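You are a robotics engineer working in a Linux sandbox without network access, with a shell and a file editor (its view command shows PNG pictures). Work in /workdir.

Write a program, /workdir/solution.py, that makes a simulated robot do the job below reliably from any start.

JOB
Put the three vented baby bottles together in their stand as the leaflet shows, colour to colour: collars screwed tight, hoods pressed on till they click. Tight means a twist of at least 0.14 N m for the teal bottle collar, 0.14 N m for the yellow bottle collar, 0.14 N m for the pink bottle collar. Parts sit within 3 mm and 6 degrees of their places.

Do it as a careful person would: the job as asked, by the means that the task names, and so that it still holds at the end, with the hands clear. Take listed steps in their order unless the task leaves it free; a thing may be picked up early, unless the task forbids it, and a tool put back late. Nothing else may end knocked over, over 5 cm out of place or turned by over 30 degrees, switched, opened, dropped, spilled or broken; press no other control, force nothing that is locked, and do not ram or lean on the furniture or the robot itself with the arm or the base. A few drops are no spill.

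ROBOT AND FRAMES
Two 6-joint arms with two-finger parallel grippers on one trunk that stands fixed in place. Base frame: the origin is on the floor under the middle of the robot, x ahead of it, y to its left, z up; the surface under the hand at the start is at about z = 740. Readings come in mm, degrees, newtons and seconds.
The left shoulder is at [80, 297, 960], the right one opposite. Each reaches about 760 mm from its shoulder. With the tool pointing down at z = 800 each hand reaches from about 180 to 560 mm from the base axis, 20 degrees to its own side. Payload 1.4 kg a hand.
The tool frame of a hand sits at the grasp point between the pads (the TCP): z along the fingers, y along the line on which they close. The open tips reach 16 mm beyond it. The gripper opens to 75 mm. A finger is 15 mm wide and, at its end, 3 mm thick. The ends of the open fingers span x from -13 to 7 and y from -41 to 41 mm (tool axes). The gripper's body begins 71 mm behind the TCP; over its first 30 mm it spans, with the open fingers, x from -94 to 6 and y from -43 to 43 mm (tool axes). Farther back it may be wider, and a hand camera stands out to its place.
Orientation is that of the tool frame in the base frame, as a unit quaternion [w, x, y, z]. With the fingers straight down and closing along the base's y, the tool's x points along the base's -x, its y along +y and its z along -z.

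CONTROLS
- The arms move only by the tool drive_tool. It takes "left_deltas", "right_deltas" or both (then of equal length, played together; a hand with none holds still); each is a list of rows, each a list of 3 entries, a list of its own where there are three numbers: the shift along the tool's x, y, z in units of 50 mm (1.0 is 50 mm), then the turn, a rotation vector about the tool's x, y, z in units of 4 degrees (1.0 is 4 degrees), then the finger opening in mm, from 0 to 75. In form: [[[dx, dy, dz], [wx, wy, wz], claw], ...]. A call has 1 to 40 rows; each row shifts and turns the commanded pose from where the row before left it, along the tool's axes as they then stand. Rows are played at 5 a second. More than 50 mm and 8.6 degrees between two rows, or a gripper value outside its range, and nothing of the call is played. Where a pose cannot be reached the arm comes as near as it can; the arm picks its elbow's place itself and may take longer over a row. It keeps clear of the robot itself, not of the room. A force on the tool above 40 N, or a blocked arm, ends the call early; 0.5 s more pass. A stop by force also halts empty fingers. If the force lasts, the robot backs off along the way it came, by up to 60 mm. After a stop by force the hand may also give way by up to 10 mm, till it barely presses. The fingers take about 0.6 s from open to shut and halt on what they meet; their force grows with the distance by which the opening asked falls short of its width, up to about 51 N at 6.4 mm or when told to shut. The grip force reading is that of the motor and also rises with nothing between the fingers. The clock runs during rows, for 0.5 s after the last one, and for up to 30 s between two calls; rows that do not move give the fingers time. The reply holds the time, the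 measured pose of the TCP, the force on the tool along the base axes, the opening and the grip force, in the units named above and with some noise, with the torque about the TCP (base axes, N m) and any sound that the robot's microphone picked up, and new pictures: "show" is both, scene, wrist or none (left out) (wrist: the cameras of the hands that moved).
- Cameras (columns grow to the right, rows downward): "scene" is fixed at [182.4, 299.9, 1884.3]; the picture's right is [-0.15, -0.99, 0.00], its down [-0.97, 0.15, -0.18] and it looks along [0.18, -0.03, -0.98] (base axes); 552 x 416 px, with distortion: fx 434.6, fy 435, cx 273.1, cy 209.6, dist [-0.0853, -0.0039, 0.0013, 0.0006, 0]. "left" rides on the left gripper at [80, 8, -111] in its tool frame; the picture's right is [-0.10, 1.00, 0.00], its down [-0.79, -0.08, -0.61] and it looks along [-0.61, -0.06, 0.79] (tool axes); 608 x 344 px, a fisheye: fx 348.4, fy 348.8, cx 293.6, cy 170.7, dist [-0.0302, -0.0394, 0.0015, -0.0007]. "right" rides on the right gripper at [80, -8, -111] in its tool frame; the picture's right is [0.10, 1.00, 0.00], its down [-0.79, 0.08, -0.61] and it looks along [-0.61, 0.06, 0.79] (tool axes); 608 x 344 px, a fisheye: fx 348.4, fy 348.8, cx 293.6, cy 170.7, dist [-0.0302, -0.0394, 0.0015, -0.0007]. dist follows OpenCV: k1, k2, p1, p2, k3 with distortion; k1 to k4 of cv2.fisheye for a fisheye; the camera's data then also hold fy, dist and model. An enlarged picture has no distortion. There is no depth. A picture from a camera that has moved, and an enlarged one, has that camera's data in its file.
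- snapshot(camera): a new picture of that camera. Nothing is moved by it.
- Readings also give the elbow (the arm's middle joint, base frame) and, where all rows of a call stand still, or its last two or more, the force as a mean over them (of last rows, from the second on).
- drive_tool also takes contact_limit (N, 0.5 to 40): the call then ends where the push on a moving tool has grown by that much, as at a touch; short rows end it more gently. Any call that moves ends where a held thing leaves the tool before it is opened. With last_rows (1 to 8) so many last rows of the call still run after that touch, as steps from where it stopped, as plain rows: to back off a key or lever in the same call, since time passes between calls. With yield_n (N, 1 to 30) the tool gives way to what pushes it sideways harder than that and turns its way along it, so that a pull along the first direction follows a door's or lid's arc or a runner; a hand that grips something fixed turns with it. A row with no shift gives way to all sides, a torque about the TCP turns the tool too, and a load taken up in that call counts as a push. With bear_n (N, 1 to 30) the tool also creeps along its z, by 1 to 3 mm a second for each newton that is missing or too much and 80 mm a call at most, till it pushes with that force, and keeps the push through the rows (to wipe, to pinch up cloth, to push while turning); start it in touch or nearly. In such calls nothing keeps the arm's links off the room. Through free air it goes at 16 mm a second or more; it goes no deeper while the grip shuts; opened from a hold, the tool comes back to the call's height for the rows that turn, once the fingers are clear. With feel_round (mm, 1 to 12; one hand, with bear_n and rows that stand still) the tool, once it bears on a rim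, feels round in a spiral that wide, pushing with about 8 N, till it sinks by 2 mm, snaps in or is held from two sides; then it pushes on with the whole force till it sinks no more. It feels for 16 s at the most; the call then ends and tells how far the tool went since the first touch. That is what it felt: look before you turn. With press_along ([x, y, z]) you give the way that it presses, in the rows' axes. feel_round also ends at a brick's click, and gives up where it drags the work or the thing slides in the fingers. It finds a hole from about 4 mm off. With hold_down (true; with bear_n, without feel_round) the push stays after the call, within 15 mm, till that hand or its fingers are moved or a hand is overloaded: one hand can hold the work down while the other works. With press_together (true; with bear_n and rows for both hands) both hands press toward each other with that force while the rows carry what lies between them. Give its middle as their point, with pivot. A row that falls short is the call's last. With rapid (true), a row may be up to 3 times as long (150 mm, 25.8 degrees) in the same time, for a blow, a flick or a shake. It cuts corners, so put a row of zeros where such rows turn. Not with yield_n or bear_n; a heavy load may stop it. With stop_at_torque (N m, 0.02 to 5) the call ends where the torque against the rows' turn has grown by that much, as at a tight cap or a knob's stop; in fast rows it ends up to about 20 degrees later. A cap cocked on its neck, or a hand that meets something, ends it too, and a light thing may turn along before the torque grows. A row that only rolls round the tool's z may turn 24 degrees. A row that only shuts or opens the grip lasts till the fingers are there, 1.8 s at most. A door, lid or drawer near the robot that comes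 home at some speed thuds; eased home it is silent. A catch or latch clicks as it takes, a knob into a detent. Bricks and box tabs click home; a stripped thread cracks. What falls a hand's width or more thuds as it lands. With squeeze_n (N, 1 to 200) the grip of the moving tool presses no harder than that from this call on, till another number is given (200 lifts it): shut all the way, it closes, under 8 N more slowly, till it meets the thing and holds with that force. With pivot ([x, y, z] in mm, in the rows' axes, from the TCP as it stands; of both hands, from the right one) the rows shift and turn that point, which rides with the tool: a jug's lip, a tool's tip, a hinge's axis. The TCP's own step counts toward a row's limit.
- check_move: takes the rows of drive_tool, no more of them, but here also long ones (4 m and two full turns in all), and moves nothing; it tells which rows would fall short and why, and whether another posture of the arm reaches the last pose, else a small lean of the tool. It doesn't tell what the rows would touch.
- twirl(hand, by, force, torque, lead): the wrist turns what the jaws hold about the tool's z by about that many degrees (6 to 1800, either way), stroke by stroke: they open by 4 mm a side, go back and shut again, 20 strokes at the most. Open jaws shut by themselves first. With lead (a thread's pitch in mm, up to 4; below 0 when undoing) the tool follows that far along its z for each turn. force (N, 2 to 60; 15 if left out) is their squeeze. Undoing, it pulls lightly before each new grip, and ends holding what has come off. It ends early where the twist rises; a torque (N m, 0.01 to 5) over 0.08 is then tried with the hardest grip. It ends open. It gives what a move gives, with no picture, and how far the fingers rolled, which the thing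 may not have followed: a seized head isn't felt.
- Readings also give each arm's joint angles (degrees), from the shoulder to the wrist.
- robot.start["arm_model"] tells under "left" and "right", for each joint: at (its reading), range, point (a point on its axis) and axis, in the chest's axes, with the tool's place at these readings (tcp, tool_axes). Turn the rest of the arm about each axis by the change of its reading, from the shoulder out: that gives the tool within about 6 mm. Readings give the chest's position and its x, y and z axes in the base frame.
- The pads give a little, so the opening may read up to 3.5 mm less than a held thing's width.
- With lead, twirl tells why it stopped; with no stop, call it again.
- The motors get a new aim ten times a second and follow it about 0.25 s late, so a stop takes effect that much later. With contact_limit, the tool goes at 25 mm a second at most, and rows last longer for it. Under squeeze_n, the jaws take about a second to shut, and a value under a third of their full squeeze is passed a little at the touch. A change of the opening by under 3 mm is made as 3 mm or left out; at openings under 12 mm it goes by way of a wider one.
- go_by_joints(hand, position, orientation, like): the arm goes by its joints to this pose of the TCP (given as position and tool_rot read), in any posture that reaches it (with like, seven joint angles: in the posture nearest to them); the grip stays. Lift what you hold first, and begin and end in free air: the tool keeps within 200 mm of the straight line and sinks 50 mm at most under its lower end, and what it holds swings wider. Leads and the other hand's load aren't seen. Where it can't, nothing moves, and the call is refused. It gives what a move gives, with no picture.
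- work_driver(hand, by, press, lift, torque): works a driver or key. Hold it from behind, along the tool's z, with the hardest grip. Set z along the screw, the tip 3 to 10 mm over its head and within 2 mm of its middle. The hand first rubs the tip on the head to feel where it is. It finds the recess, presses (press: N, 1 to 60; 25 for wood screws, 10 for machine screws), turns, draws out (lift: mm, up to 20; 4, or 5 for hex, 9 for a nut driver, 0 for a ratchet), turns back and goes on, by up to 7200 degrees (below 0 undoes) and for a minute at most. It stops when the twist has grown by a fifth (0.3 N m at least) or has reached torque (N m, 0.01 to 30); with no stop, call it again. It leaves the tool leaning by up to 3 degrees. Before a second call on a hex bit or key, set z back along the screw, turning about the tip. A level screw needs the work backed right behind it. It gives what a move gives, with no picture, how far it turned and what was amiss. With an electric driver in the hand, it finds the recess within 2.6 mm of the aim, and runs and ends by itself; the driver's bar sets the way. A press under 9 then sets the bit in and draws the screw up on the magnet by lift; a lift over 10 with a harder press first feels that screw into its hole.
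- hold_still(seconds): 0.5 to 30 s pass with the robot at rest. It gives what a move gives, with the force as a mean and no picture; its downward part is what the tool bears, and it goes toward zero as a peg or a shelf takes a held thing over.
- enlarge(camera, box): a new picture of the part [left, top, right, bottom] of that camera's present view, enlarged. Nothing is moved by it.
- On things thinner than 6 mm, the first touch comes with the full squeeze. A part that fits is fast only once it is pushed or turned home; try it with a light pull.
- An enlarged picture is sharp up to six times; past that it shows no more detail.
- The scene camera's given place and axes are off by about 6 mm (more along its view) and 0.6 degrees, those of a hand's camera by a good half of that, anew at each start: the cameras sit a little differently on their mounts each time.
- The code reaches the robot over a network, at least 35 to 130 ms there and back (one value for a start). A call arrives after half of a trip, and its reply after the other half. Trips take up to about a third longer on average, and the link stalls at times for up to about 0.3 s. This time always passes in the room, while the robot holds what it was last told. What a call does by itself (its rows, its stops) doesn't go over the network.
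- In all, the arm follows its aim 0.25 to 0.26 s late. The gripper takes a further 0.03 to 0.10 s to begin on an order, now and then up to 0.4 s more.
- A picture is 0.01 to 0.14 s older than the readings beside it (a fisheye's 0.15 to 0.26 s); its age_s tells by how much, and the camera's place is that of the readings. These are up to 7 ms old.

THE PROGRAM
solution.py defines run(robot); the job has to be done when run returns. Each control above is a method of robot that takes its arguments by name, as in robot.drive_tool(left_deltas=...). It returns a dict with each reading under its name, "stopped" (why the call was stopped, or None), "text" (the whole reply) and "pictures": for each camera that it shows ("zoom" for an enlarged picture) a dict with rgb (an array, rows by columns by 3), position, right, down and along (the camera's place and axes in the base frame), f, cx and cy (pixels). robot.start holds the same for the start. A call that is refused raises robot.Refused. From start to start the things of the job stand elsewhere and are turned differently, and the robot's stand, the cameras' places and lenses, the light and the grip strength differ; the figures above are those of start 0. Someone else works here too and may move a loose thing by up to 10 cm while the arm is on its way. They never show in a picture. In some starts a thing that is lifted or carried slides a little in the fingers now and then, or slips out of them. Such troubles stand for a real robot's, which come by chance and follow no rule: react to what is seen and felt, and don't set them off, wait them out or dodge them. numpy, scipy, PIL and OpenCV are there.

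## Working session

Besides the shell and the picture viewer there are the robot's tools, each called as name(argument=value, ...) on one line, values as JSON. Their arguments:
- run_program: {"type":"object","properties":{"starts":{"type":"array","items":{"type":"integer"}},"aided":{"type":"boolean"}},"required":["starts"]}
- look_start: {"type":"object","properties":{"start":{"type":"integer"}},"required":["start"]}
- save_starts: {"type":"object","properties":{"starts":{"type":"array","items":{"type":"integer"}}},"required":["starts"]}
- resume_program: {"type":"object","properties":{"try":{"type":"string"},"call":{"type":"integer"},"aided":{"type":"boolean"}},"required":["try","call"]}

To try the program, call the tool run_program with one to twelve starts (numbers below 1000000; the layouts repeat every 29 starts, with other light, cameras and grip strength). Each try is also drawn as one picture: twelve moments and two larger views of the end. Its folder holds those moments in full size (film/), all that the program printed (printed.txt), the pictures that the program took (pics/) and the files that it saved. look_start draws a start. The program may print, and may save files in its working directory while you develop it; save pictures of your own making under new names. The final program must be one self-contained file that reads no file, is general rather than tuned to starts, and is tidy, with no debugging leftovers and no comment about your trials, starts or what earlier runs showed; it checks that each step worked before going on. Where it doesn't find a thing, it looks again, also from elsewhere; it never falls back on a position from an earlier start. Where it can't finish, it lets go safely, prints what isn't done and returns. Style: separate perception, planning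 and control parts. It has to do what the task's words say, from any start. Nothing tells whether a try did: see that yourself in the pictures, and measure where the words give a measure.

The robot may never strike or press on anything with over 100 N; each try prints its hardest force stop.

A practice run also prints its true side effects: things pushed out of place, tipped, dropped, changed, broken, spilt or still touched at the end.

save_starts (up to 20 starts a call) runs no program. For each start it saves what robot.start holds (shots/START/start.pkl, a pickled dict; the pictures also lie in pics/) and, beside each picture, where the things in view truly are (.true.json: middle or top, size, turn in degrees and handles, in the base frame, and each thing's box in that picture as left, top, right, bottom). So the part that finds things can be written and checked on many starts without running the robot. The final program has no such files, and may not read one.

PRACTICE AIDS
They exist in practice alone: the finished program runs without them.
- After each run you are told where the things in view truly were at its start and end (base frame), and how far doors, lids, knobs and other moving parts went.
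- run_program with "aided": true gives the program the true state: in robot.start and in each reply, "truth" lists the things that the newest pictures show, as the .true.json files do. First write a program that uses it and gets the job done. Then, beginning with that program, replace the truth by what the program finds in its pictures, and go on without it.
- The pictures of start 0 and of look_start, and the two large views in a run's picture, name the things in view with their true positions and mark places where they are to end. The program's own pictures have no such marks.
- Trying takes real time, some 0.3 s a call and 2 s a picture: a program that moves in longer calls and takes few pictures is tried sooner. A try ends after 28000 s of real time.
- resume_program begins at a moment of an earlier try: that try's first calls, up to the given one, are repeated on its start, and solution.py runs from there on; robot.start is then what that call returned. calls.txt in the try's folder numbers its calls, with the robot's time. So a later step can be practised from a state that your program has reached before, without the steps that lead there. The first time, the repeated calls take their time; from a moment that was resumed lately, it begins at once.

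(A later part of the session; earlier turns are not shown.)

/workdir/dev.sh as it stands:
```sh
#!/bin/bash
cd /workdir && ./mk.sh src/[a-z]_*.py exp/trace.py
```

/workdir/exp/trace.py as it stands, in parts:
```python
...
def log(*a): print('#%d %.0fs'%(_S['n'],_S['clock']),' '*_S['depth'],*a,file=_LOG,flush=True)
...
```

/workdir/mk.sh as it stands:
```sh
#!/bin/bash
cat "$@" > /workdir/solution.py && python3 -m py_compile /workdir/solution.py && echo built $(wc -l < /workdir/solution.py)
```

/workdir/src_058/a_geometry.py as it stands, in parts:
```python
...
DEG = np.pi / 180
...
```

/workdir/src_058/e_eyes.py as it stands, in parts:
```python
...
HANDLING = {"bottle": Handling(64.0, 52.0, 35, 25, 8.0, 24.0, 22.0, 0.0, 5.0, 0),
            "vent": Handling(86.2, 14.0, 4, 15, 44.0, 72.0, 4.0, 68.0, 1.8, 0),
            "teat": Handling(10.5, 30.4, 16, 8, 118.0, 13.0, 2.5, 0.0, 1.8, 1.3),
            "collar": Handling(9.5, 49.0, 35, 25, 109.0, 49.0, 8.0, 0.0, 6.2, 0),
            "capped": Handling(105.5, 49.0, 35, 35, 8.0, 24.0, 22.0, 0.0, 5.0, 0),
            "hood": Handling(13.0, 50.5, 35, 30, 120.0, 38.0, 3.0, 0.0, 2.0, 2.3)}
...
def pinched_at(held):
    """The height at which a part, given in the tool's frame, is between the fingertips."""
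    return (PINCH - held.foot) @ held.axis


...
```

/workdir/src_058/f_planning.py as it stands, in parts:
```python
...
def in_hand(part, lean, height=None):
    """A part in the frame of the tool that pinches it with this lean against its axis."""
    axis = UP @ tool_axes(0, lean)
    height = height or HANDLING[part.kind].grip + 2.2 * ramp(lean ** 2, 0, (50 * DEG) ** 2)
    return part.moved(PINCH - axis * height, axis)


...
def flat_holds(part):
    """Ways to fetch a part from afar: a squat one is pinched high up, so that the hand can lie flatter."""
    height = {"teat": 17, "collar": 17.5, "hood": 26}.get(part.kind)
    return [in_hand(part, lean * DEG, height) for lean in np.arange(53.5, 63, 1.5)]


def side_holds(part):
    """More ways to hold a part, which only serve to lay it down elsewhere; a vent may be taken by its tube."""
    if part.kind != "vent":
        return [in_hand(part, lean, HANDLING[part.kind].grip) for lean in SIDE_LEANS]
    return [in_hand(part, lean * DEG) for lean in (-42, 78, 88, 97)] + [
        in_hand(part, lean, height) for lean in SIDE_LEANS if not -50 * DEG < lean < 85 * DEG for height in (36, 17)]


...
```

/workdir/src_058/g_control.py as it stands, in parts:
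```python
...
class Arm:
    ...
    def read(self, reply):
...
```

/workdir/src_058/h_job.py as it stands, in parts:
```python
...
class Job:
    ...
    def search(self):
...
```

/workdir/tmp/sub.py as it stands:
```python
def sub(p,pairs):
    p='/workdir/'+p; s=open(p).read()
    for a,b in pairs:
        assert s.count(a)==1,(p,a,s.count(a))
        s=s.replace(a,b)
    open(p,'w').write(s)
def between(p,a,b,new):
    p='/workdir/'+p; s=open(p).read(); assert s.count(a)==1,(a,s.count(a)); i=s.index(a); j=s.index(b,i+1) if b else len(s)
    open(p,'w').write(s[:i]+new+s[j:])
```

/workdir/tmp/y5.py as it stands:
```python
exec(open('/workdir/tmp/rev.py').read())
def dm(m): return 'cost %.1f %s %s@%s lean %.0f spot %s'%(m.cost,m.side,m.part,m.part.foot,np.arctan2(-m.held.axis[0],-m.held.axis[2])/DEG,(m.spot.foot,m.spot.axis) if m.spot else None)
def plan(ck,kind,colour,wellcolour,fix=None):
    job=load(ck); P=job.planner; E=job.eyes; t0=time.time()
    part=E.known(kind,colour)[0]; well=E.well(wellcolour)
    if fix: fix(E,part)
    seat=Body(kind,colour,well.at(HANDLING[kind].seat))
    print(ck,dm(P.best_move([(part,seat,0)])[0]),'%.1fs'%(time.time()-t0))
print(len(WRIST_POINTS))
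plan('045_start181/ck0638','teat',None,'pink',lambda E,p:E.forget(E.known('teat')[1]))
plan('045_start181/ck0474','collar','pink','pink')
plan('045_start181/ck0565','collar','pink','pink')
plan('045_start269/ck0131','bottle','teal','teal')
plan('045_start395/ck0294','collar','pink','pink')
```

View /workdir/tmp/m.png

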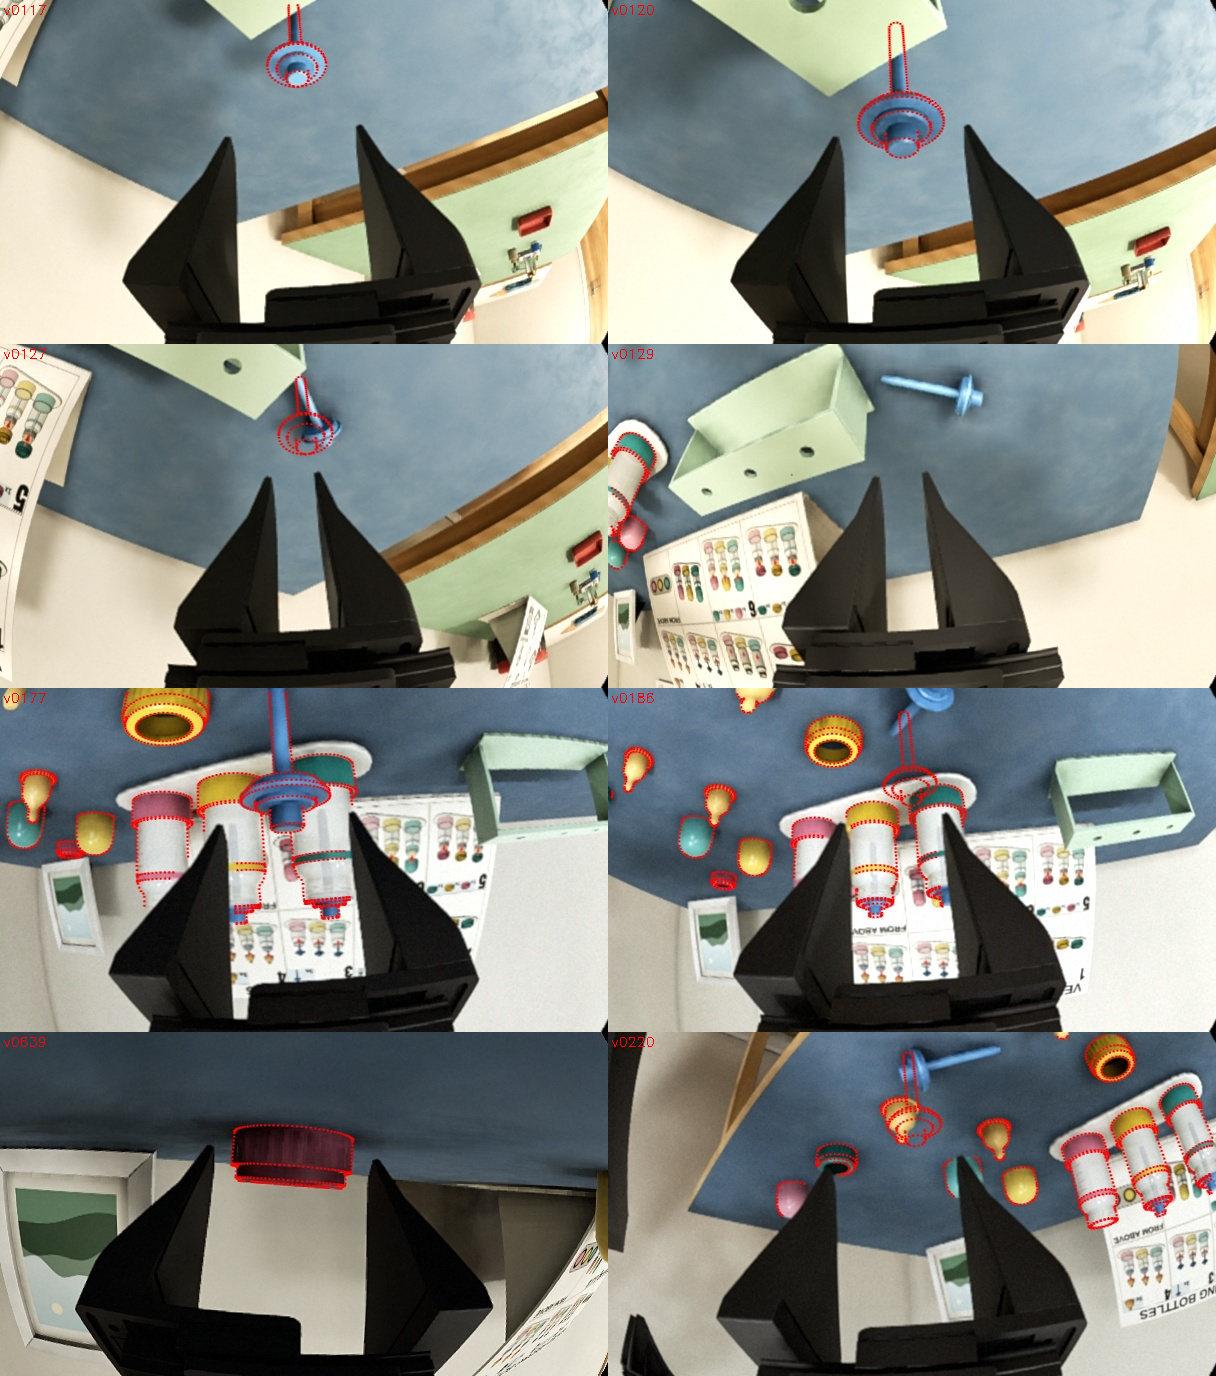

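```bash
cd /workdir && python3 - <<'EOF'
exec(open('/workdir/tmp/sub.py').read())
between('src/f_planning.py','def flat_holds(part):','def side_holds(part):','''def flat_holds(part):
    """Ways to fetch a part from afar. The flatter the hand lies, the higher it pinches a squat part."""
    grip = HANDLING[part.kind].grip
    lowest, highest = {"teat": (14, 18), "collar": (13, 17), "hood": (17, 27)}.get(part.kind, (grip, grip))
    return [in_hand(part, *way) for way in np.linspace((54 * DEG, lowest), (61 * DEG, highest), 8)]


''')
EOF
cat > tmp/w6.py <<'EOF'
exec(open('/workdir/tmp/y5.py').read().split("print(len(WRIST")[0])
_dm=dm
def dm(m): return _dm(m)[:70]+' h %.1f'%pinched_at(m.held)
import glob
ck=[c for c in sorted(glob.glob('/workdir/runs/058_start830/ck*')) if int(c[-8:-4])<637][-1][14:-4]
for a in (('053_start21/ck0787','hood','yellow','yellow'),('053_start21/ck0487','collar','teal','teal'),(ck,'collar','pink','pink')):
  for dx in (-12,-6,0,6,12):
    def fix(E,p): p.foot=p.foot+[dx,0,0]
    print(dx,end=' '); plan(*a,fix)
EOF
python3 tmp/w6.py
```

```text
-12 053_start21/ck0787 cost 15.2 right yellow hood@[ 758.5 -195.9  739.9] lean 56 spot (array h 19.9 2.3s
-6 053_start21/ck0787 cost 17.3 right yellow hood@[ 764.5 -195.9  739.9] lean 56 spot (array h 19.9 2.2s
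0 053_start21/ck0787 cost 20.2 right yellow hood@[ 770.5 -195.9  739.9] lean 58 spot (array h 22.7 2.3s
6 053_start21/ck0787 cost 26.3 right yellow hood@[ 776.5 -195.9  739.9] lean 59 spot (array h 24.1 2.2s
12 053_start21/ck0787 cost 50.6 right yellow hood@[ 782.5 -195.9  739.9] lean 61 spot (array h 27.0 1.9s
-12 053_start21/ck0487 cost 18.7 right teal collar@[677.9  43.2 740.2] lean 54 spot (array([4 h 13.0 2.5s
-6 053_start21/ck0487 cost 22.0 right teal collar@[683.9  43.2 740.2] lean 55 spot (array([4 h 13.6 2.5s
0 053_start21/ck0487 cost 35.1 right teal collar@[689.9  43.2 740.2] lean 56 spot (array([4 h 14.1 2.4s
6 053_start21/ck0487 cost 46.5 left teal collar@[695.9  43.2 740.2] lean 56 spot (array([43 h 14.1 2.5s
12 053_start21/ck0487 cost 125.5 left teal collar@[701.9  43.2 740.2] lean 58 spot (array([4 h 15.3 11.3s
-12 058_start830/ck0630 cost 29.2 right pink collar@[ 743.4 -188.7  740.1] lean 52 spot (array h 11.7 2.1s
-6 058_start830/ck0630 cost 30.9 right pink collar@[ 749.4 -188.7  740.1] lean 52 spot (array h 11.7 2.3s
0 058_start830/ck0630 cost 35.1 right pink collar@[ 755.4 -188.7  740.1] lean 55 spot (array h 13.6 2.2s
6 058_start830/ck0630 cost 37.4 right pink collar@[ 761.4 -188.7  740.1] lean 55 spot (array h 13.6 2.1s
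12 058_start830/ck0630 cost 48.7 right pink collar@[ 767.4 -188.7  740.1] lean 56 spot (array h 14.1 2.2s
```

```bash
cd /workdir && ./dev.sh && rm -rf src_059 && cp -r src src_059 && python3 -c "print([n%29 for n in (891,924,954,991,1022,1052,1082,1113)])"
```

```text
built 2557
[21, 25, 26, 5, 7, 8, 9, 11]
```

run_program(starts=[891,924,954,991,1022,1052,1082,1113])

```text
start 891: the program ran to its end; ended at 1589 s after 757 calls; force stops 0; side effects: none; picture: runs/059_start891/film.png
truly, at the start (base frame, mm): bottle stand middle [538.0, 178.0, 756.0], turned -91.0 degrees; teal vented bottle middle [453.0, 485.0, 794.0], turned -63.0 degrees; vent tube middle [582.0, 532.0, 798.0], turned 29.0 degrees; latex teat middle [365.0, 43.0, 760.0], turned 27.0 degrees; yellow vented bottle middle [361.0, 143.0, 794.0], turned -25.0 degrees; vent tube middle [705.0, 506.0, 783.0], turned -23.0 degrees; latex teat middle [496.0, -94.0, 760.0], turned -40.0 degrees; pink vented bottle middle [400.0, 269.0, 794.0], turned 96.0 degrees; vent tube middle [445.0, 132.0, 783.0], turned -79.0 degrees; latex teat middle [491.0, -16.0, 760.0], turned -150.0 degrees; teal bottle collar middle [686.0, 44.0, 750.0], turned 13.0 degrees; teal teat hood middle [682.0, 133.0, 762.0], turned 153.0 degrees; yellow bottle collar middle [354.0, -147.0, 750.0], turned 139.0 degrees; yellow teat hood middle [765.0, -197.0, 762.0], turned 47.0 degrees; pink bottle collar middle [447.0, -164.0, 750.0], turned -89.0 degrees; pink teat hood middle [619.0, -75.0, 762.0], turned 128.0 degrees
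truly, at the end (base frame, mm): bottle stand middle [538.0, 178.0, 756.0], turned -91.0 degrees; teal vented bottle middle [539.0, 257.0, 802.0], turned -147.0 degrees; vent tube middle [540.0, 178.0, 827.0], turned -69.0 degrees; latex teat middle [539.0, 256.0, 878.0], turned -22.0 degrees; yellow vented bottle middle [539.0, 178.0, 802.0], turned -112.0 degrees; vent tube middle [538.0, 97.0, 827.0], turned -115.0 degrees; pink vented bottle middle [537.0, 97.0, 802.0], turned -4.0 degrees; vent tube middle [539.0, 256.0, 827.0], turned -126.0 degrees; latex teat middle [539.0, 178.0, 878.0], turned 158.0 degrees; teal bottle collar middle [539.0, 257.0, 855.0], turned 180.0 degrees; teal teat hood middle [539.0, 257.0, 881.0], turned -153.0 degrees; yellow bottle collar middle [539.0, 178.0, 855.0], turned -22.0 degrees; yellow teat hood middle [539.0, 178.0, 881.0], turned 119.0 degrees; pink bottle collar middle [537.0, 97.0, 855.0], turned 104.0 degrees; pink teat hood middle [537.0, 97.0, 881.0], turned 146.0 degrees
All three bottles are put together.

start 924: the program ran to its end; ended at 1517 s after 729 calls; force stops 0; side effects: none; picture: runs/059_start924/film.png
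truly, at the start (base frame, mm): bottle stand middle [482.0, 200.0, 756.0], turned -93.0 degrees; teal vented bottle middle [349.0, 218.0, 794.0], turned -155.0 degrees; vent tube middle [624.0, 228.0, 783.0], turned -140.0 degrees; latex teat middle [402.0, -234.0, 760.0], turned 85.0 degrees; yellow vented bottle middle [324.0, 320.0, 794.0], turned 88.0 degrees; vent tube middle [642.0, 510.0, 783.0], turned -25.0 degrees; latex teat middle [596.0, -65.0, 760.0], turned -47.0 degrees; pink vented bottle middle [328.0, 527.0, 794.0], turned 50.0 degrees; vent tube middle [506.0, 489.0, 783.0], turned 48.0 degrees; latex teat middle [340.0, 120.0, 760.0], turned 119.0 degrees; teal bottle collar middle [631.0, 94.0, 750.0], turned -37.0 degrees; teal teat hood middle [579.0, 5.0, 762.0], turned 94.0 degrees; yellow bottle collar middle [314.0, -92.0, 750.0], turned -122.0 degrees; yellow teat hood middle [629.0, -209.0, 762.0], turned 178.0 degrees; pink bottle collar middle [411.0, -39.0, 750.0], turned 80.0 degrees; pink teat hood middle [500.0, -48.0, 762.0], turned 41.0 degrees
truly, at the end (base frame, mm): bottle stand middle [482.0, 200.0, 756.0], turned -93.0 degrees; teal vented bottle middle [487.0, 279.0, 802.0], turned 174.0 degrees; vent tube middle [482.0, 199.0, 827.0], turned 152.0 degrees; yellow vented bottle middle [482.0, 200.0, 802.0], turned -27.0 degrees; vent tube middle [478.0, 121.0, 827.0], turned -36.0 degrees; pink vented bottle middle [478.0, 120.0, 802.0], turned -58.0 degrees; vent tube middle [487.0, 279.0, 827.0], turned -7.0 degrees; latex teat middle [487.0, 279.0, 878.0], turned 72.0 degrees; teal bottle collar middle [487.0, 279.0, 855.0], turned 131.0 degrees; teal teat hood middle [487.0, 279.0, 881.0], turned 106.0 degrees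; yellow bottle collar middle [482.0, 200.0, 855.0], turned 45.0 degrees; yellow teat hood middle [482.0, 200.0, 881.0], turned -172.0 degrees; pink bottle collar middle [478.0, 120.0, 855.0], turned -124.0 degrees; pink teat hood middle [478.0, 120.0, 881.0], turned 61.0 degrees
Trying again: stopped in row 4 (right hand): the held thing left the tool; the commanded pose is now the measured one.
All three bottles are put together.

start 954: the program ran to its end; ended at 1435 s after 697 calls; force stops 0; side effects: none; picture: runs/059_start954/film.png
truly, at the start (base frame, mm): bottle stand middle [329.0, 124.0, 756.0], turned 173.0 degrees; teal vented bottle middle [255.0, 389.0, 794.0], turned -132.0 degrees; vent tube middle [563.0, 457.0, 783.0], turned 161.0 degrees; latex teat middle [250.0, -129.0, 760.0], turned -89.0 degrees; yellow vented bottle middle [250.0, 523.0, 794.0], turned 159.0 degrees; vent tube middle [516.0, 298.0, 783.0], turned -4.0 degrees; latex teat middle [271.0, 8.0, 760.0], turned -64.0 degrees; pink vented bottle middle [348.0, 254.0, 794.0], turned -49.0 degrees; vent tube middle [440.0, 231.0, 783.0], turned -161.0 degrees; latex teat middle [519.0, 75.0, 760.0], turned 15.0 degrees; teal bottle collar middle [453.0, -55.0, 750.0], turned -150.0 degrees; teal teat hood middle [257.0, -258.0, 762.0], turned -94.0 degrees; yellow bottle collar middle [383.0, -247.0, 750.0], turned 27.0 degrees; yellow teat hood middle [477.0, -316.0, 762.0], turned 85.0 degrees; pink bottle collar middle [560.0, -158.0, 750.0], turned -50.0 degrees; pink teat hood middle [540.0, 159.0, 762.0], turned -13.0 degrees
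truly, at the end (base frame, mm): bottle stand middle [329.0, 124.0, 756.0], turned 173.0 degrees; teal vented bottle middle [408.0, 114.0, 802.0], turned 122.0 degrees; vent tube middle [250.0, 135.0, 827.0], turned 34.0 degrees; latex teat middle [250.0, 135.0, 878.0], turned -179.0 degrees; yellow vented bottle middle [329.0, 124.0, 802.0], turned 64.0 degrees; vent tube middle [329.0, 124.0, 827.0], turned -71.0 degrees; latex teat middle [329.0, 124.0, 878.0], turned -156.0 degrees; pink vented bottle middle [249.0, 135.0, 802.0], turned -100.0 degrees; vent tube middle [408.0, 113.0, 827.0], turned 122.0 degrees; teal bottle collar middle [408.0, 114.0, 855.0], turned -7.0 degrees; teal teat hood middle [408.0, 114.0, 881.0], turned -141.0 degrees; yellow bottle collar middle [329.0, 124.0, 855.0], turned 171.0 degrees; yellow teat hood middle [329.0, 124.0, 881.0], turned 116.0 degrees; pink bottle collar middle [249.0, 135.0, 855.0], turned 134.0 degrees; pink teat hood middle [249.0, 135.0, 881.0], turned -31.0 degrees; vent drying holder middle [470.0, 420.0, 781.0], turned -90.0 degrees
All three bottles are put together.

start 991: the program ran to its end; ended at 1564 s after 751 calls; force stops 0; side effects: none; picture: runs/059_start991/film.png
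truly, at the start (base frame, mm): bottle stand middle [479.0, 170.0, 756.0], turned 78.0 degrees; teal vented bottle middle [700.0, 421.0, 794.0], turned -168.0 degrees; vent tube middle [500.0, 525.0, 798.0], turned 37.0 degrees; latex teat middle [669.0, -212.0, 760.0], turned -78.0 degrees; yellow vented bottle middle [268.0, 161.0, 794.0], turned 127.0 degrees; vent tube middle [317.0, 496.0, 783.0], turned 6.0 degrees; latex teat middle [530.0, -214.0, 760.0], turned -71.0 degrees; pink vented bottle middle [399.0, 440.0, 794.0], turned -96.0 degrees; vent tube middle [418.0, 541.0, 783.0], turned 8.0 degrees; latex teat middle [615.0, -103.0, 760.0], turned -75.0 degrees; teal bottle collar middle [386.0, -24.0, 750.0], turned -153.0 degrees; teal teat hood middle [268.0, -187.0, 762.0], turned 16.0 degrees; yellow bottle collar middle [255.0, 70.0, 750.0], turned -39.0 degrees; yellow teat hood middle [487.0, -87.0, 762.0], turned -68.0 degrees; pink bottle collar middle [346.0, -303.0, 750.0], turned 124.0 degrees; pink teat hood middle [353.0, 115.0, 762.0], turned -180.0 degrees
truly, at the end (base frame, mm): bottle stand middle [479.0, 170.0, 756.0], turned 78.0 degrees; teal vented bottle middle [461.0, 91.0, 802.0], turned 151.0 degrees; vent tube middle [462.0, 91.0, 827.0], turned -66.0 degrees; yellow vented bottle middle [478.0, 170.0, 802.0], turned 48.0 degrees; vent tube middle [478.0, 171.0, 827.0], turned -109.0 degrees; latex teat middle [462.0, 91.0, 878.0], turned -110.0 degrees; pink vented bottle middle [494.0, 248.0, 802.0], turned -173.0 degrees; vent tube middle [495.0, 249.0, 827.0], turned -84.0 degrees; teal bottle collar middle [461.0, 91.0, 855.0], turned -47.0 degrees; teal teat hood middle [461.0, 91.0, 881.0], turned -24.0 degrees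; yellow bottle collar middle [478.0, 170.0, 855.0], turned 152.0 degrees; yellow teat hood middle [478.0, 170.0, 881.0], turned -24.0 degrees; pink bottle collar middle [494.0, 248.0, 855.0], turned -6.0 degrees; pink teat hood middle [494.0, 248.0, 881.0], turned -156.0 degrees; vent drying holder middle [507.0, 424.0, 781.0], turned -91.0 degrees
All three bottles are put together.

start 1022: the program ran to its end; ended at 1491 s after 710 calls; force stops 0; side effects: none; picture: runs/059_start1022/film.png
truly, at the start (base frame, mm): bottle stand middle [459.0, 205.0, 756.0], turned 96.0 degrees; teal vented bottle middle [640.0, 547.0, 794.0], turned 164.0 degrees; vent tube middle [413.0, 560.0, 783.0], turned 178.0 degrees; latex teat middle [344.0, -47.0, 760.0], turned 3.0 degrees; yellow vented bottle middle [281.0, 353.0, 794.0], turned -107.0 degrees; vent tube middle [562.0, 387.0, 783.0], turned -41.0 degrees; latex teat middle [565.0, 33.0, 760.0], turned 116.0 degrees; pink vented bottle middle [273.0, 564.0, 794.0], turned 169.0 degrees; vent tube middle [590.0, 305.0, 783.0], turned -161.0 degrees; latex teat middle [254.0, -125.0, 760.0], turned 116.0 degrees; teal bottle collar middle [346.0, -179.0, 750.0], turned 101.0 degrees; teal teat hood middle [290.0, 125.0, 762.0], turned 138.0 degrees; yellow bottle collar middle [334.0, 20.0, 750.0], turned 179.0 degrees; yellow teat hood middle [471.0, -68.0, 762.0], turned -55.0 degrees; pink bottle collar middle [598.0, -132.0, 750.0], turned -149.0 degrees; pink teat hood middle [437.0, -203.0, 762.0], turned 107.0 degrees
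truly, at the end (base frame, mm): bottle stand middle [459.0, 205.0, 756.0], turned 96.0 degrees; teal vented bottle middle [469.0, 125.0, 802.0], turned 74.0 degrees; vent tube middle [450.0, 286.0, 827.0], turned 135.0 degrees; latex teat middle [469.0, 126.0, 878.0], turned -16.0 degrees; yellow vented bottle middle [459.0, 205.0, 802.0], turned 69.0 degrees; vent tube middle [470.0, 126.0, 827.0], turned -128.0 degrees; pink vented bottle middle [450.0, 285.0, 802.0], turned 116.0 degrees; vent tube middle [460.0, 205.0, 827.0], turned 135.0 degrees; latex teat middle [450.0, 286.0, 878.0], turned 72.0 degrees; teal bottle collar middle [469.0, 125.0, 855.0], turned -128.0 degrees; teal teat hood middle [469.0, 125.0, 881.0], turned 145.0 degrees; yellow bottle collar middle [459.0, 205.0, 855.0], turned -61.0 degrees; yellow teat hood middle [459.0, 205.0, 881.0], turned -78.0 degrees; pink bottle collar middle [450.0, 285.0, 855.0], turned 50.0 degrees; pink teat hood middle [450.0, 285.0, 881.0], turned 160.0 degrees; vent drying holder middle [455.0, 484.0, 781.0], turned -93.0 degrees
All three bottles are put together.

start 1052: the program ran to its end; ended at 1598 s after 741 calls; force stops 0; side effects: none; picture: runs/059_start1052/film.png
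truly, at the start (base frame, mm): bottle stand middle [380.0, 82.0, 756.0], turned -135.0 degrees; teal vented bottle middle [309.0, 255.0, 794.0], turned 156.0 degrees; vent tube middle [497.0, 463.0, 783.0], turned -175.0 degrees; latex teat middle [602.0, -24.0, 760.0], turned 178.0 degrees; yellow vented bottle middle [616.0, 281.0, 794.0], turned 0.0 degrees; vent tube middle [457.0, 548.0, 783.0], turned 83.0 degrees; latex teat middle [452.0, -114.0, 760.0], turned -105.0 degrees; pink vented bottle middle [406.0, 318.0, 794.0], turned 163.0 degrees; vent tube middle [636.0, 481.0, 783.0], turned -3.0 degrees; latex teat middle [385.0, -146.0, 760.0], turned -1.0 degrees; teal bottle collar middle [524.0, 262.0, 750.0], turned 58.0 degrees; teal teat hood middle [586.0, 63.0, 762.0], turned -77.0 degrees; yellow bottle collar middle [302.0, -218.0, 750.0], turned 111.0 degrees; yellow teat hood middle [428.0, -323.0, 762.0], turned 50.0 degrees; pink bottle collar middle [611.0, -98.0, 750.0], turned -63.0 degrees; pink teat hood middle [509.0, -227.0, 762.0], turned 150.0 degrees
truly, at the end (base frame, mm): bottle stand middle [380.0, 81.0, 756.0], turned -135.0 degrees; teal vented bottle middle [437.0, 138.0, 802.0], turned 80.0 degrees; vent tube middle [380.0, 82.0, 827.0], turned 72.0 degrees; latex teat middle [323.0, 24.0, 878.0], turned 145.0 degrees; yellow vented bottle middle [380.0, 81.0, 802.0], turned -71.0 degrees; vent tube middle [437.0, 139.0, 827.0], turned -33.0 degrees; latex teat middle [380.0, 82.0, 878.0], turned -151.0 degrees; pink vented bottle middle [323.0, 24.0, 802.0], turned 5.0 degrees; vent tube middle [323.0, 24.0, 827.0], turned -122.0 degrees; latex teat middle [437.0, 139.0, 878.0], turned -63.0 degrees; teal bottle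 collar middle [437.0, 138.0, 855.0], turned -180.0 degrees; teal teat hood middle [437.0, 138.0, 881.0], turned -81.0 degrees; yellow bottle collar middle [380.0, 81.0, 855.0], turned -117.0 degrees; yellow teat hood middle [380.0, 81.0, 881.0], turned 99.0 degrees; pink bottle collar middle [323.0, 24.0, 855.0], turned 94.0 degrees; pink teat hood middle [323.0, 24.0, 881.0], turned -169.0 degrees
Trying again: the teal hood is not to be seen in front of the hand.
All three bottles are put together.

start 1082: the program ran to its end; ended at 1656 s after 786 calls; force stops 0; side effects: none; picture: runs/059_start1082/film.png
truly, at the start (base frame, mm): bottle stand middle [501.0, 110.0, 756.0], turned 2.0 degrees; teal vented bottle middle [603.0, 248.0, 794.0], turned -51.0 degrees; vent tube middle [637.0, 492.0, 783.0], turned 80.0 degrees; latex teat middle [320.0, 235.0, 760.0], turned 70.0 degrees; yellow vented bottle middle [433.0, 387.0, 794.0], turned -87.0 degrees; vent tube middle [458.0, 232.0, 783.0], turned 154.0 degrees; latex teat middle [281.0, -98.0, 760.0], turned -175.0 degrees; pink vented bottle middle [333.0, 518.0, 794.0], turned -56.0 degrees; vent tube middle [657.0, 425.0, 783.0], turned -140.0 degrees; latex teat middle [329.0, 106.0, 760.0], turned -141.0 degrees; teal bottle collar middle [471.0, -150.0, 750.0], turned 124.0 degrees; teal teat hood middle [582.0, -13.0, 762.0], turned -7.0 degrees; yellow bottle collar middle [375.0, -296.0, 750.0], turned -40.0 degrees; yellow teat hood middle [537.0, -302.0, 762.0], turned 146.0 degrees; pink bottle collar middle [383.0, -88.0, 750.0], turned 77.0 degrees; pink teat hood middle [585.0, -190.0, 762.0], turned -144.0 degrees
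truly, at the end (base frame, mm): bottle stand middle [501.0, 110.0, 756.0], turned 2.0 degrees; teal vented bottle middle [422.0, 108.0, 802.0], turned -124.0 degrees; vent tube middle [502.0, 110.0, 827.0], turned -25.0 degrees; yellow vented bottle middle [501.0, 110.0, 802.0], turned -159.0 degrees; vent tube middle [582.0, 114.0, 827.0], turned 94.0 degrees; latex teat middle [582.0, 114.0, 878.0], turned 162.0 degrees; pink vented bottle middle [582.0, 113.0, 802.0], turned -175.0 degrees; vent tube middle [423.0, 108.0, 827.0], turned 124.0 degrees; teal bottle collar middle [422.0, 108.0, 855.0], turned -87.0 degrees; teal teat hood middle [422.0, 108.0, 881.0], turned 11.0 degrees; yellow bottle collar middle [501.0, 110.0, 855.0], turned 158.0 degrees; yellow teat hood middle [501.0, 110.0, 881.0], turned 175.0 degrees; pink bottle collar middle [582.0, 113.0, 855.0], turned -114.0 degrees; pink teat hood middle [582.0, 113.0, 881.0], turned -91.0 degrees
All three bottles are put together.

start 1113: the program ran to its end; ended at 1701 s after 811 calls; force stops 0; side effects: none; picture: runs/059_start1113/film.png
truly, at the start (base frame, mm): bottle stand middle [588.0, 97.0, 756.0], turned -84.0 degrees; teal vented bottle middle [480.0, 252.0, 794.0], turned -156.0 degrees; vent tube middle [515.0, 578.0, 799.0], turned -36.0 degrees; latex teat middle [426.0, 144.0, 760.0], turned 38.0 degrees; yellow vented bottle middle [370.0, 342.0, 794.0], turned -139.0 degrees; vent tube middle [589.0, 380.0, 783.0], turned 153.0 degrees; latex teat middle [330.0, 36.0, 760.0], turned -86.0 degrees; pink vented bottle middle [353.0, 440.0, 794.0], turned 91.0 degrees; vent tube middle [649.0, 476.0, 783.0], turned -46.0 degrees; latex teat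 middle [531.0, -114.0, 760.0], turned 89.0 degrees; teal bottle collar middle [373.0, -75.0, 750.0], turned 67.0 degrees; teal teat hood middle [605.0, -279.0, 762.0], turned 49.0 degrees; yellow bottle collar middle [340.0, 114.0, 750.0], turned 80.0 degrees; yellow teat hood middle [614.0, -150.0, 762.0], turned 119.0 degrees; pink bottle collar middle [367.0, -223.0, 750.0], turned -114.0 degrees; pink teat hood middle [513.0, -240.0, 762.0], turned -176.0 degrees
truly, at the end (base frame, mm): bottle stand middle [588.0, 97.0, 756.0], turned -84.0 degrees; teal vented bottle middle [579.0, 176.0, 802.0], turned 102.0 degrees; vent tube middle [597.0, 17.0, 827.0], turned -168.0 degrees; yellow vented bottle middle [587.0, 98.0, 802.0], turned 96.0 degrees; vent tube middle [580.0, 176.0, 827.0], turned 79.0 degrees; pink vented bottle middle [597.0, 17.0, 802.0], turned 23.0 degrees; vent tube middle [587.0, 98.0, 827.0], turned -164.0 degrees; teal bottle collar middle [579.0, 176.0, 855.0], turned -142.0 degrees; teal teat hood middle [579.0, 176.0, 881.0], turned 111.0 degrees; yellow bottle collar middle [587.0, 98.0, 855.0], turned -136.0 degrees; yellow teat hood middle [587.0, 98.0, 881.0], turned 155.0 degrees; pink bottle collar middle [597.0, 17.0, 855.0], turned -3.0 degrees; pink teat hood middle [597.0, 17.0, 881.0], turned -151.0 degrees
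All three bottles are put together.
```

View /workdir/runs/059_start891/film.png

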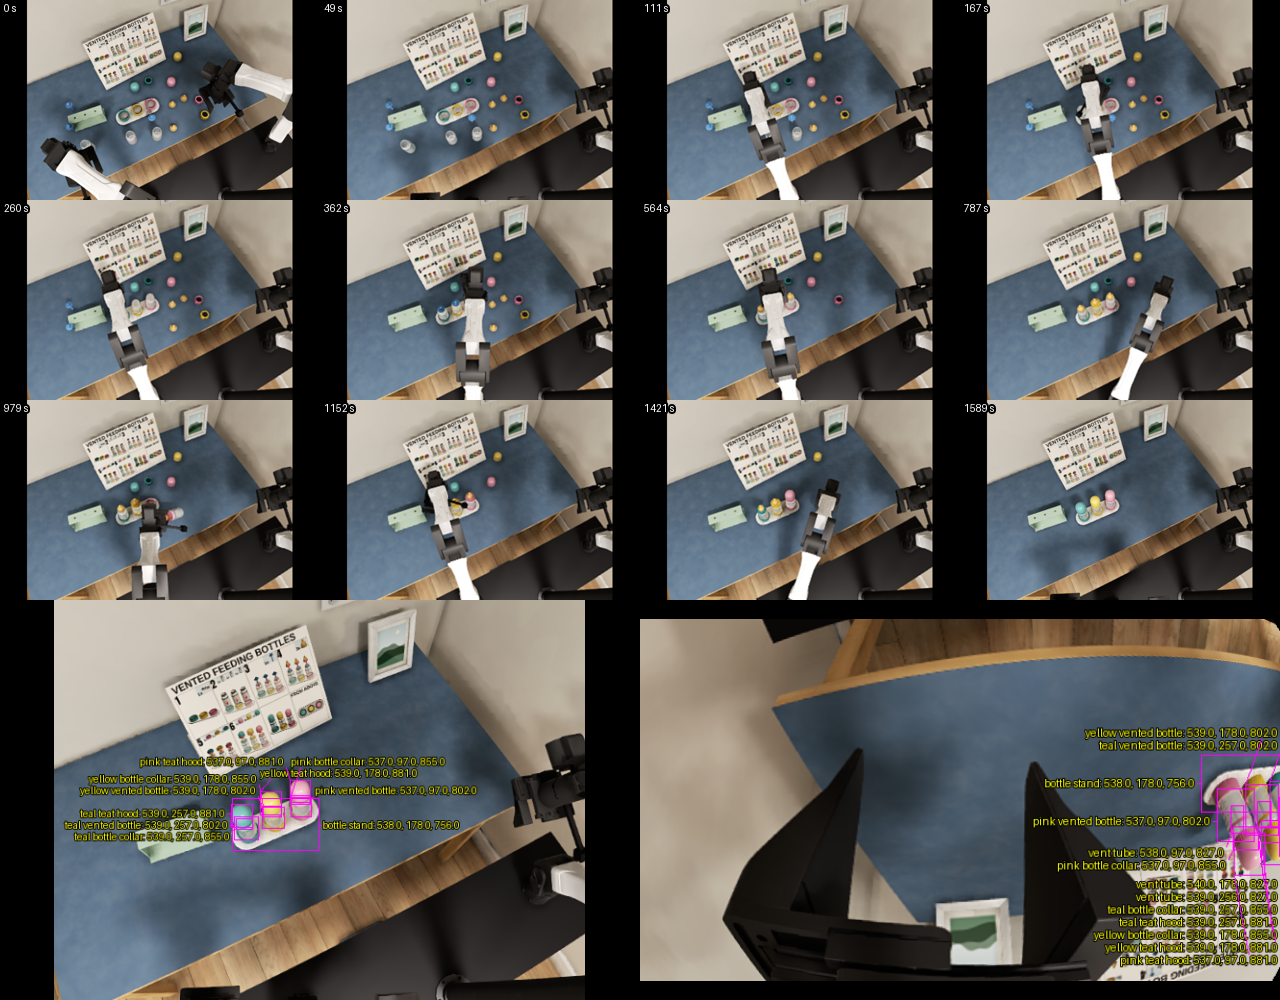

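```bash
cd /workdir; grep -c "pressed True\|snap" runs/059_*/log.txt | tr '\n' ' '; echo; grep -h -B3 -A8 ">>> Trying" runs/059_start924/log.txt | grep -v "sight\|held q" | cut -c1-170; grep -h -A5 "PICK.*lean5[4-9]\|PICK.*lean6[01]" runs/059_*/log.txt | grep -E "PICK|gap" | cut -c1-130
```

```text
runs/059_start1022/log.txt:6 runs/059_start1052/log.txt:6 runs/059_start1082/log.txt:6 runs/059_start1113/log.txt:6 runs/059_start891/log.txt:6 runs/059_start924/log.txt:6 runs/059_start954/log.txt:6 runs/059_start991/log.txt:6 
#218 431s   reloc teat q0.76 n127 ray/side/up [ 0.3 -0.   0.4] elbow 142 
#220 435s   gap 31.2 crept [0.1 0.1 0. ]
#221 437s   [drive_tool] ['stopped in row 4 (right hand): the held thing left the tool; the commanded pose is now the measured one']
#221 437s  >>> Trying again: stopped in row 4 (right hand): the held thing left the tool; the commanded pose is now the measured one.
#221 437s  RECOVER
#224 442s  == advance teat cpu 72
#224 442s  SEARCH [teat]
#226 446s   note teat@[ 403.9 -232.4  740.2] (0.8538143038749695,)
#226 446s   onseat teat q0.40 n45 d [ 0.4 -0.7 -2.3] ax [ 0.2 -1.7] FAILED
#226 446s   locate yellow bottle q0.86 n29 d [-0.6 -2.7 -0.2] FAILED
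#226 446s   onseat teat q0.47 n31 d [ 1.  -1.7 -3.8] ax [-0.2  1.4] FAILED
#228 452s  searched; missing []
#490 1005s  PICK Move(30 right teal collar@[686.2  44.9 740.1] lean56 teal collar@[430.   0. 740.])
#502 1037s   gap 48.9 crept [ 0.2 -0.1  0.1]
#699 1461s  PICK Move(19 right yellow hood@[ 766.9 -194.2  739.9] lean58 yellow hood@[430.   0. 740.])
#716 1505s   gap 49.7 crept [-0.   0.2 -0.1]
```

```bash
cd /workdir && python3 - <<'EOF'
import glob,re
for f in sorted(glob.glob('/workdir/runs/05[3-9]*/log.txt')+glob.glob('/workdir/runs/04[3-7]*/log.txt')):
    L=open(f).read().split('\n'); kind=None
    for i,l in enumerate(L):
        m=re.search(r'PICK Move\(\d+ \w+ (?:teal |pink |yellow )?(\w+)@',l)
        if m: kind=m[1]; pk=l
        m=re.search(r' gap ([\d.]+) crept',l)
        if m and kind=='teat' and float(m[1])>27.5:
            print(f[14:-8],re.sub(' +',' ',pk)[:90]); 
            for x in L[i-1:i+6]: print('     ',re.sub(' +',' ',x)[:150])
        if m: kind=None
EOF
```

```text
045_start395 #263 536s PICK Move(1 left teat@[383.6 151.1 740.1] lean34 )
      #272 554s settle x1 step mm [ 0.5 -1.3 -1.7]
      #274 557s gap 30.4 crept [-0. -0.4 0.1]
      #275 559s [drive_tool] ['stopped in row 4 (left hand): the held thing left the tool; the commanded pose is now the measured one']
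      #275 559s >>> Trying again: stopped in row 4 (left hand): the held thing left the tool; the commanded pose is now the measured one.
      #275 559s RECOVER
      #277 562s == advance teat cpu 97
      #277 562s INSERT left teal well@[605.6 247.8 739.9]
046_start181 #638 0s PICK Move(56 left teat@[312.3 227. 757.4] ax[-54.6 -5. -16.6] lean-105 teat@[ 370.
      #646 1309s reloc teat q0.92 n123 ray/side/up [ 0.5 -0.4 -0.5] elbow 138 
      #648 1312s gap 31.6 crept [ 0.5 0.3 -0. ]
      #649 1314s PUT_DOWN left teat@[ 370. -119. 758.9] ax[ 0. 54.5 -17.7]
      #651 1320s held q [40 45 45 42 47] d [0. 0. 0.] ang 0.0 
      #653 1323s held q [46 49 45 49 44] d [0. 0. 0.] ang 0.0 
      #656 1329s note teat@[ 371. -120. 758.9] ax[ 0. 54.5 -17.7] (3,)
      #656 1329s == advance teat cpu 19
046_start181 #656 1329s PICK Move(20 left teat@[ 371. -120. 758.9] ax[ 0. 54.5 -17.7] lean-60 teat@[ 36
      #665 1353s reloc teat q0.00 n0 ray/side/up [0. 0. 0.] elbow 117 UNUSED
      #667 1356s gap 28.8 crept [ 1.5 -1.4 1.9]
      #668 1358s PUT_DOWN left teat@[ 362.9 -107.1 749.5] ax[20.3 20.3 49.6]
      #670 1364s held q [43 47 39 47 34] d [0. 0. 0.] ang 0.0 
      #672 1367s held q [40 43 35 31 41] d [0. 0. 0.] ang 0.0 
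      #675 1374s note teat@[ 363.7 -106.9 740. ] (3,)
      #675 1374s == advance teat cpu 27
047_start568 #205 401s PICK Move(0 left teat@[603.3 175.8 740.1] lean22 )
      #213 415s settle x1 step mm [ 0.5 -1.8 1.8]
      #215 418s gap 34.3 crept [ 0. -0.1 0.1]
      #216 420s INSERT left yellow well@[407.7 280.6 739.9]
      #218 426s held q [28 43 37 38 39] d [0. 0. 0.] ang 0.0 
      #220 429s held q [25 41 40 42 43] d [0. 0. 0.] ang 0.0 
      #220 429s locate yellow bottle q0.62 n94 d [0.2 0.4 0.7] 
      #220 429s sight teat lean 22 est [ 0.5 0.4 26.5] tilt [-0.4 0.1] ERR [-3.5 -0.3 -2.5] truetilt 1 q44
059_start924 #209 409s PICK Move(7 right teat@[ 404.6 -233.5 740. ] lean34 )
      #218 431s reloc teat q0.76 n127 ray/side/up [ 0.3 -0. 0.4] elbow 142 
      #220 435s gap 31.2 crept [0.1 0.1 0. ]
      #221 437s [drive_tool] ['stopped in row 4 (right hand): the held thing left the tool; the commanded pose is now the measured one']
      #221 437s >>> Trying again: stopped in row 4 (right hand): the held thing left the tool; the commanded pose is now the measured one.
      #221 437s RECOVER
      #224 442s == advance teat cpu 72
      #224 442s SEARCH [teat]
```

```bash
cd /workdir && ls && cat mk.sh dev.sh && cat exp/options.py && diff -r src src_059 && wc -l src/*.py && ls runs | tail -20
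```

```text
L.sh
S.sh
__pycache__
crop.py
dev.sh
exp
mk.sh
mont.py
old
pics
runs
shots
solution.py
src
src_032
src_033
src_039
src_040
src_043
src_044
src_045
src_047
src_053
src_058
src_059
start0
tmp
tr.py
#!/bin/bash
cat "$@" > /workdir/solution.py && python3 -m py_compile /workdir/solution.py && echo built $(wc -l < /workdir/solution.py)
#!/bin/bash
cd /workdir && ./mk.sh src/[a-z]_*.py exp/trace.py
   200 src/a_geometry.py
   364 src/b_vision.py
   309 src/c_finding.py
   163 src/d_atlas.py
   290 src/e_eyes.py
   373 src/f_planning.py
   186 src/g_control.py
   517 src/h_job.py
  2402 total
054_start26
055_start25
056_start21
057_start26
058_start624
058_start657
058_start668
058_start698
058_start728
058_start758
058_start789
058_start830
059_start1022
059_start1052
059_start1082
059_start1113
059_start891
059_start924
059_start954
059_start991
```

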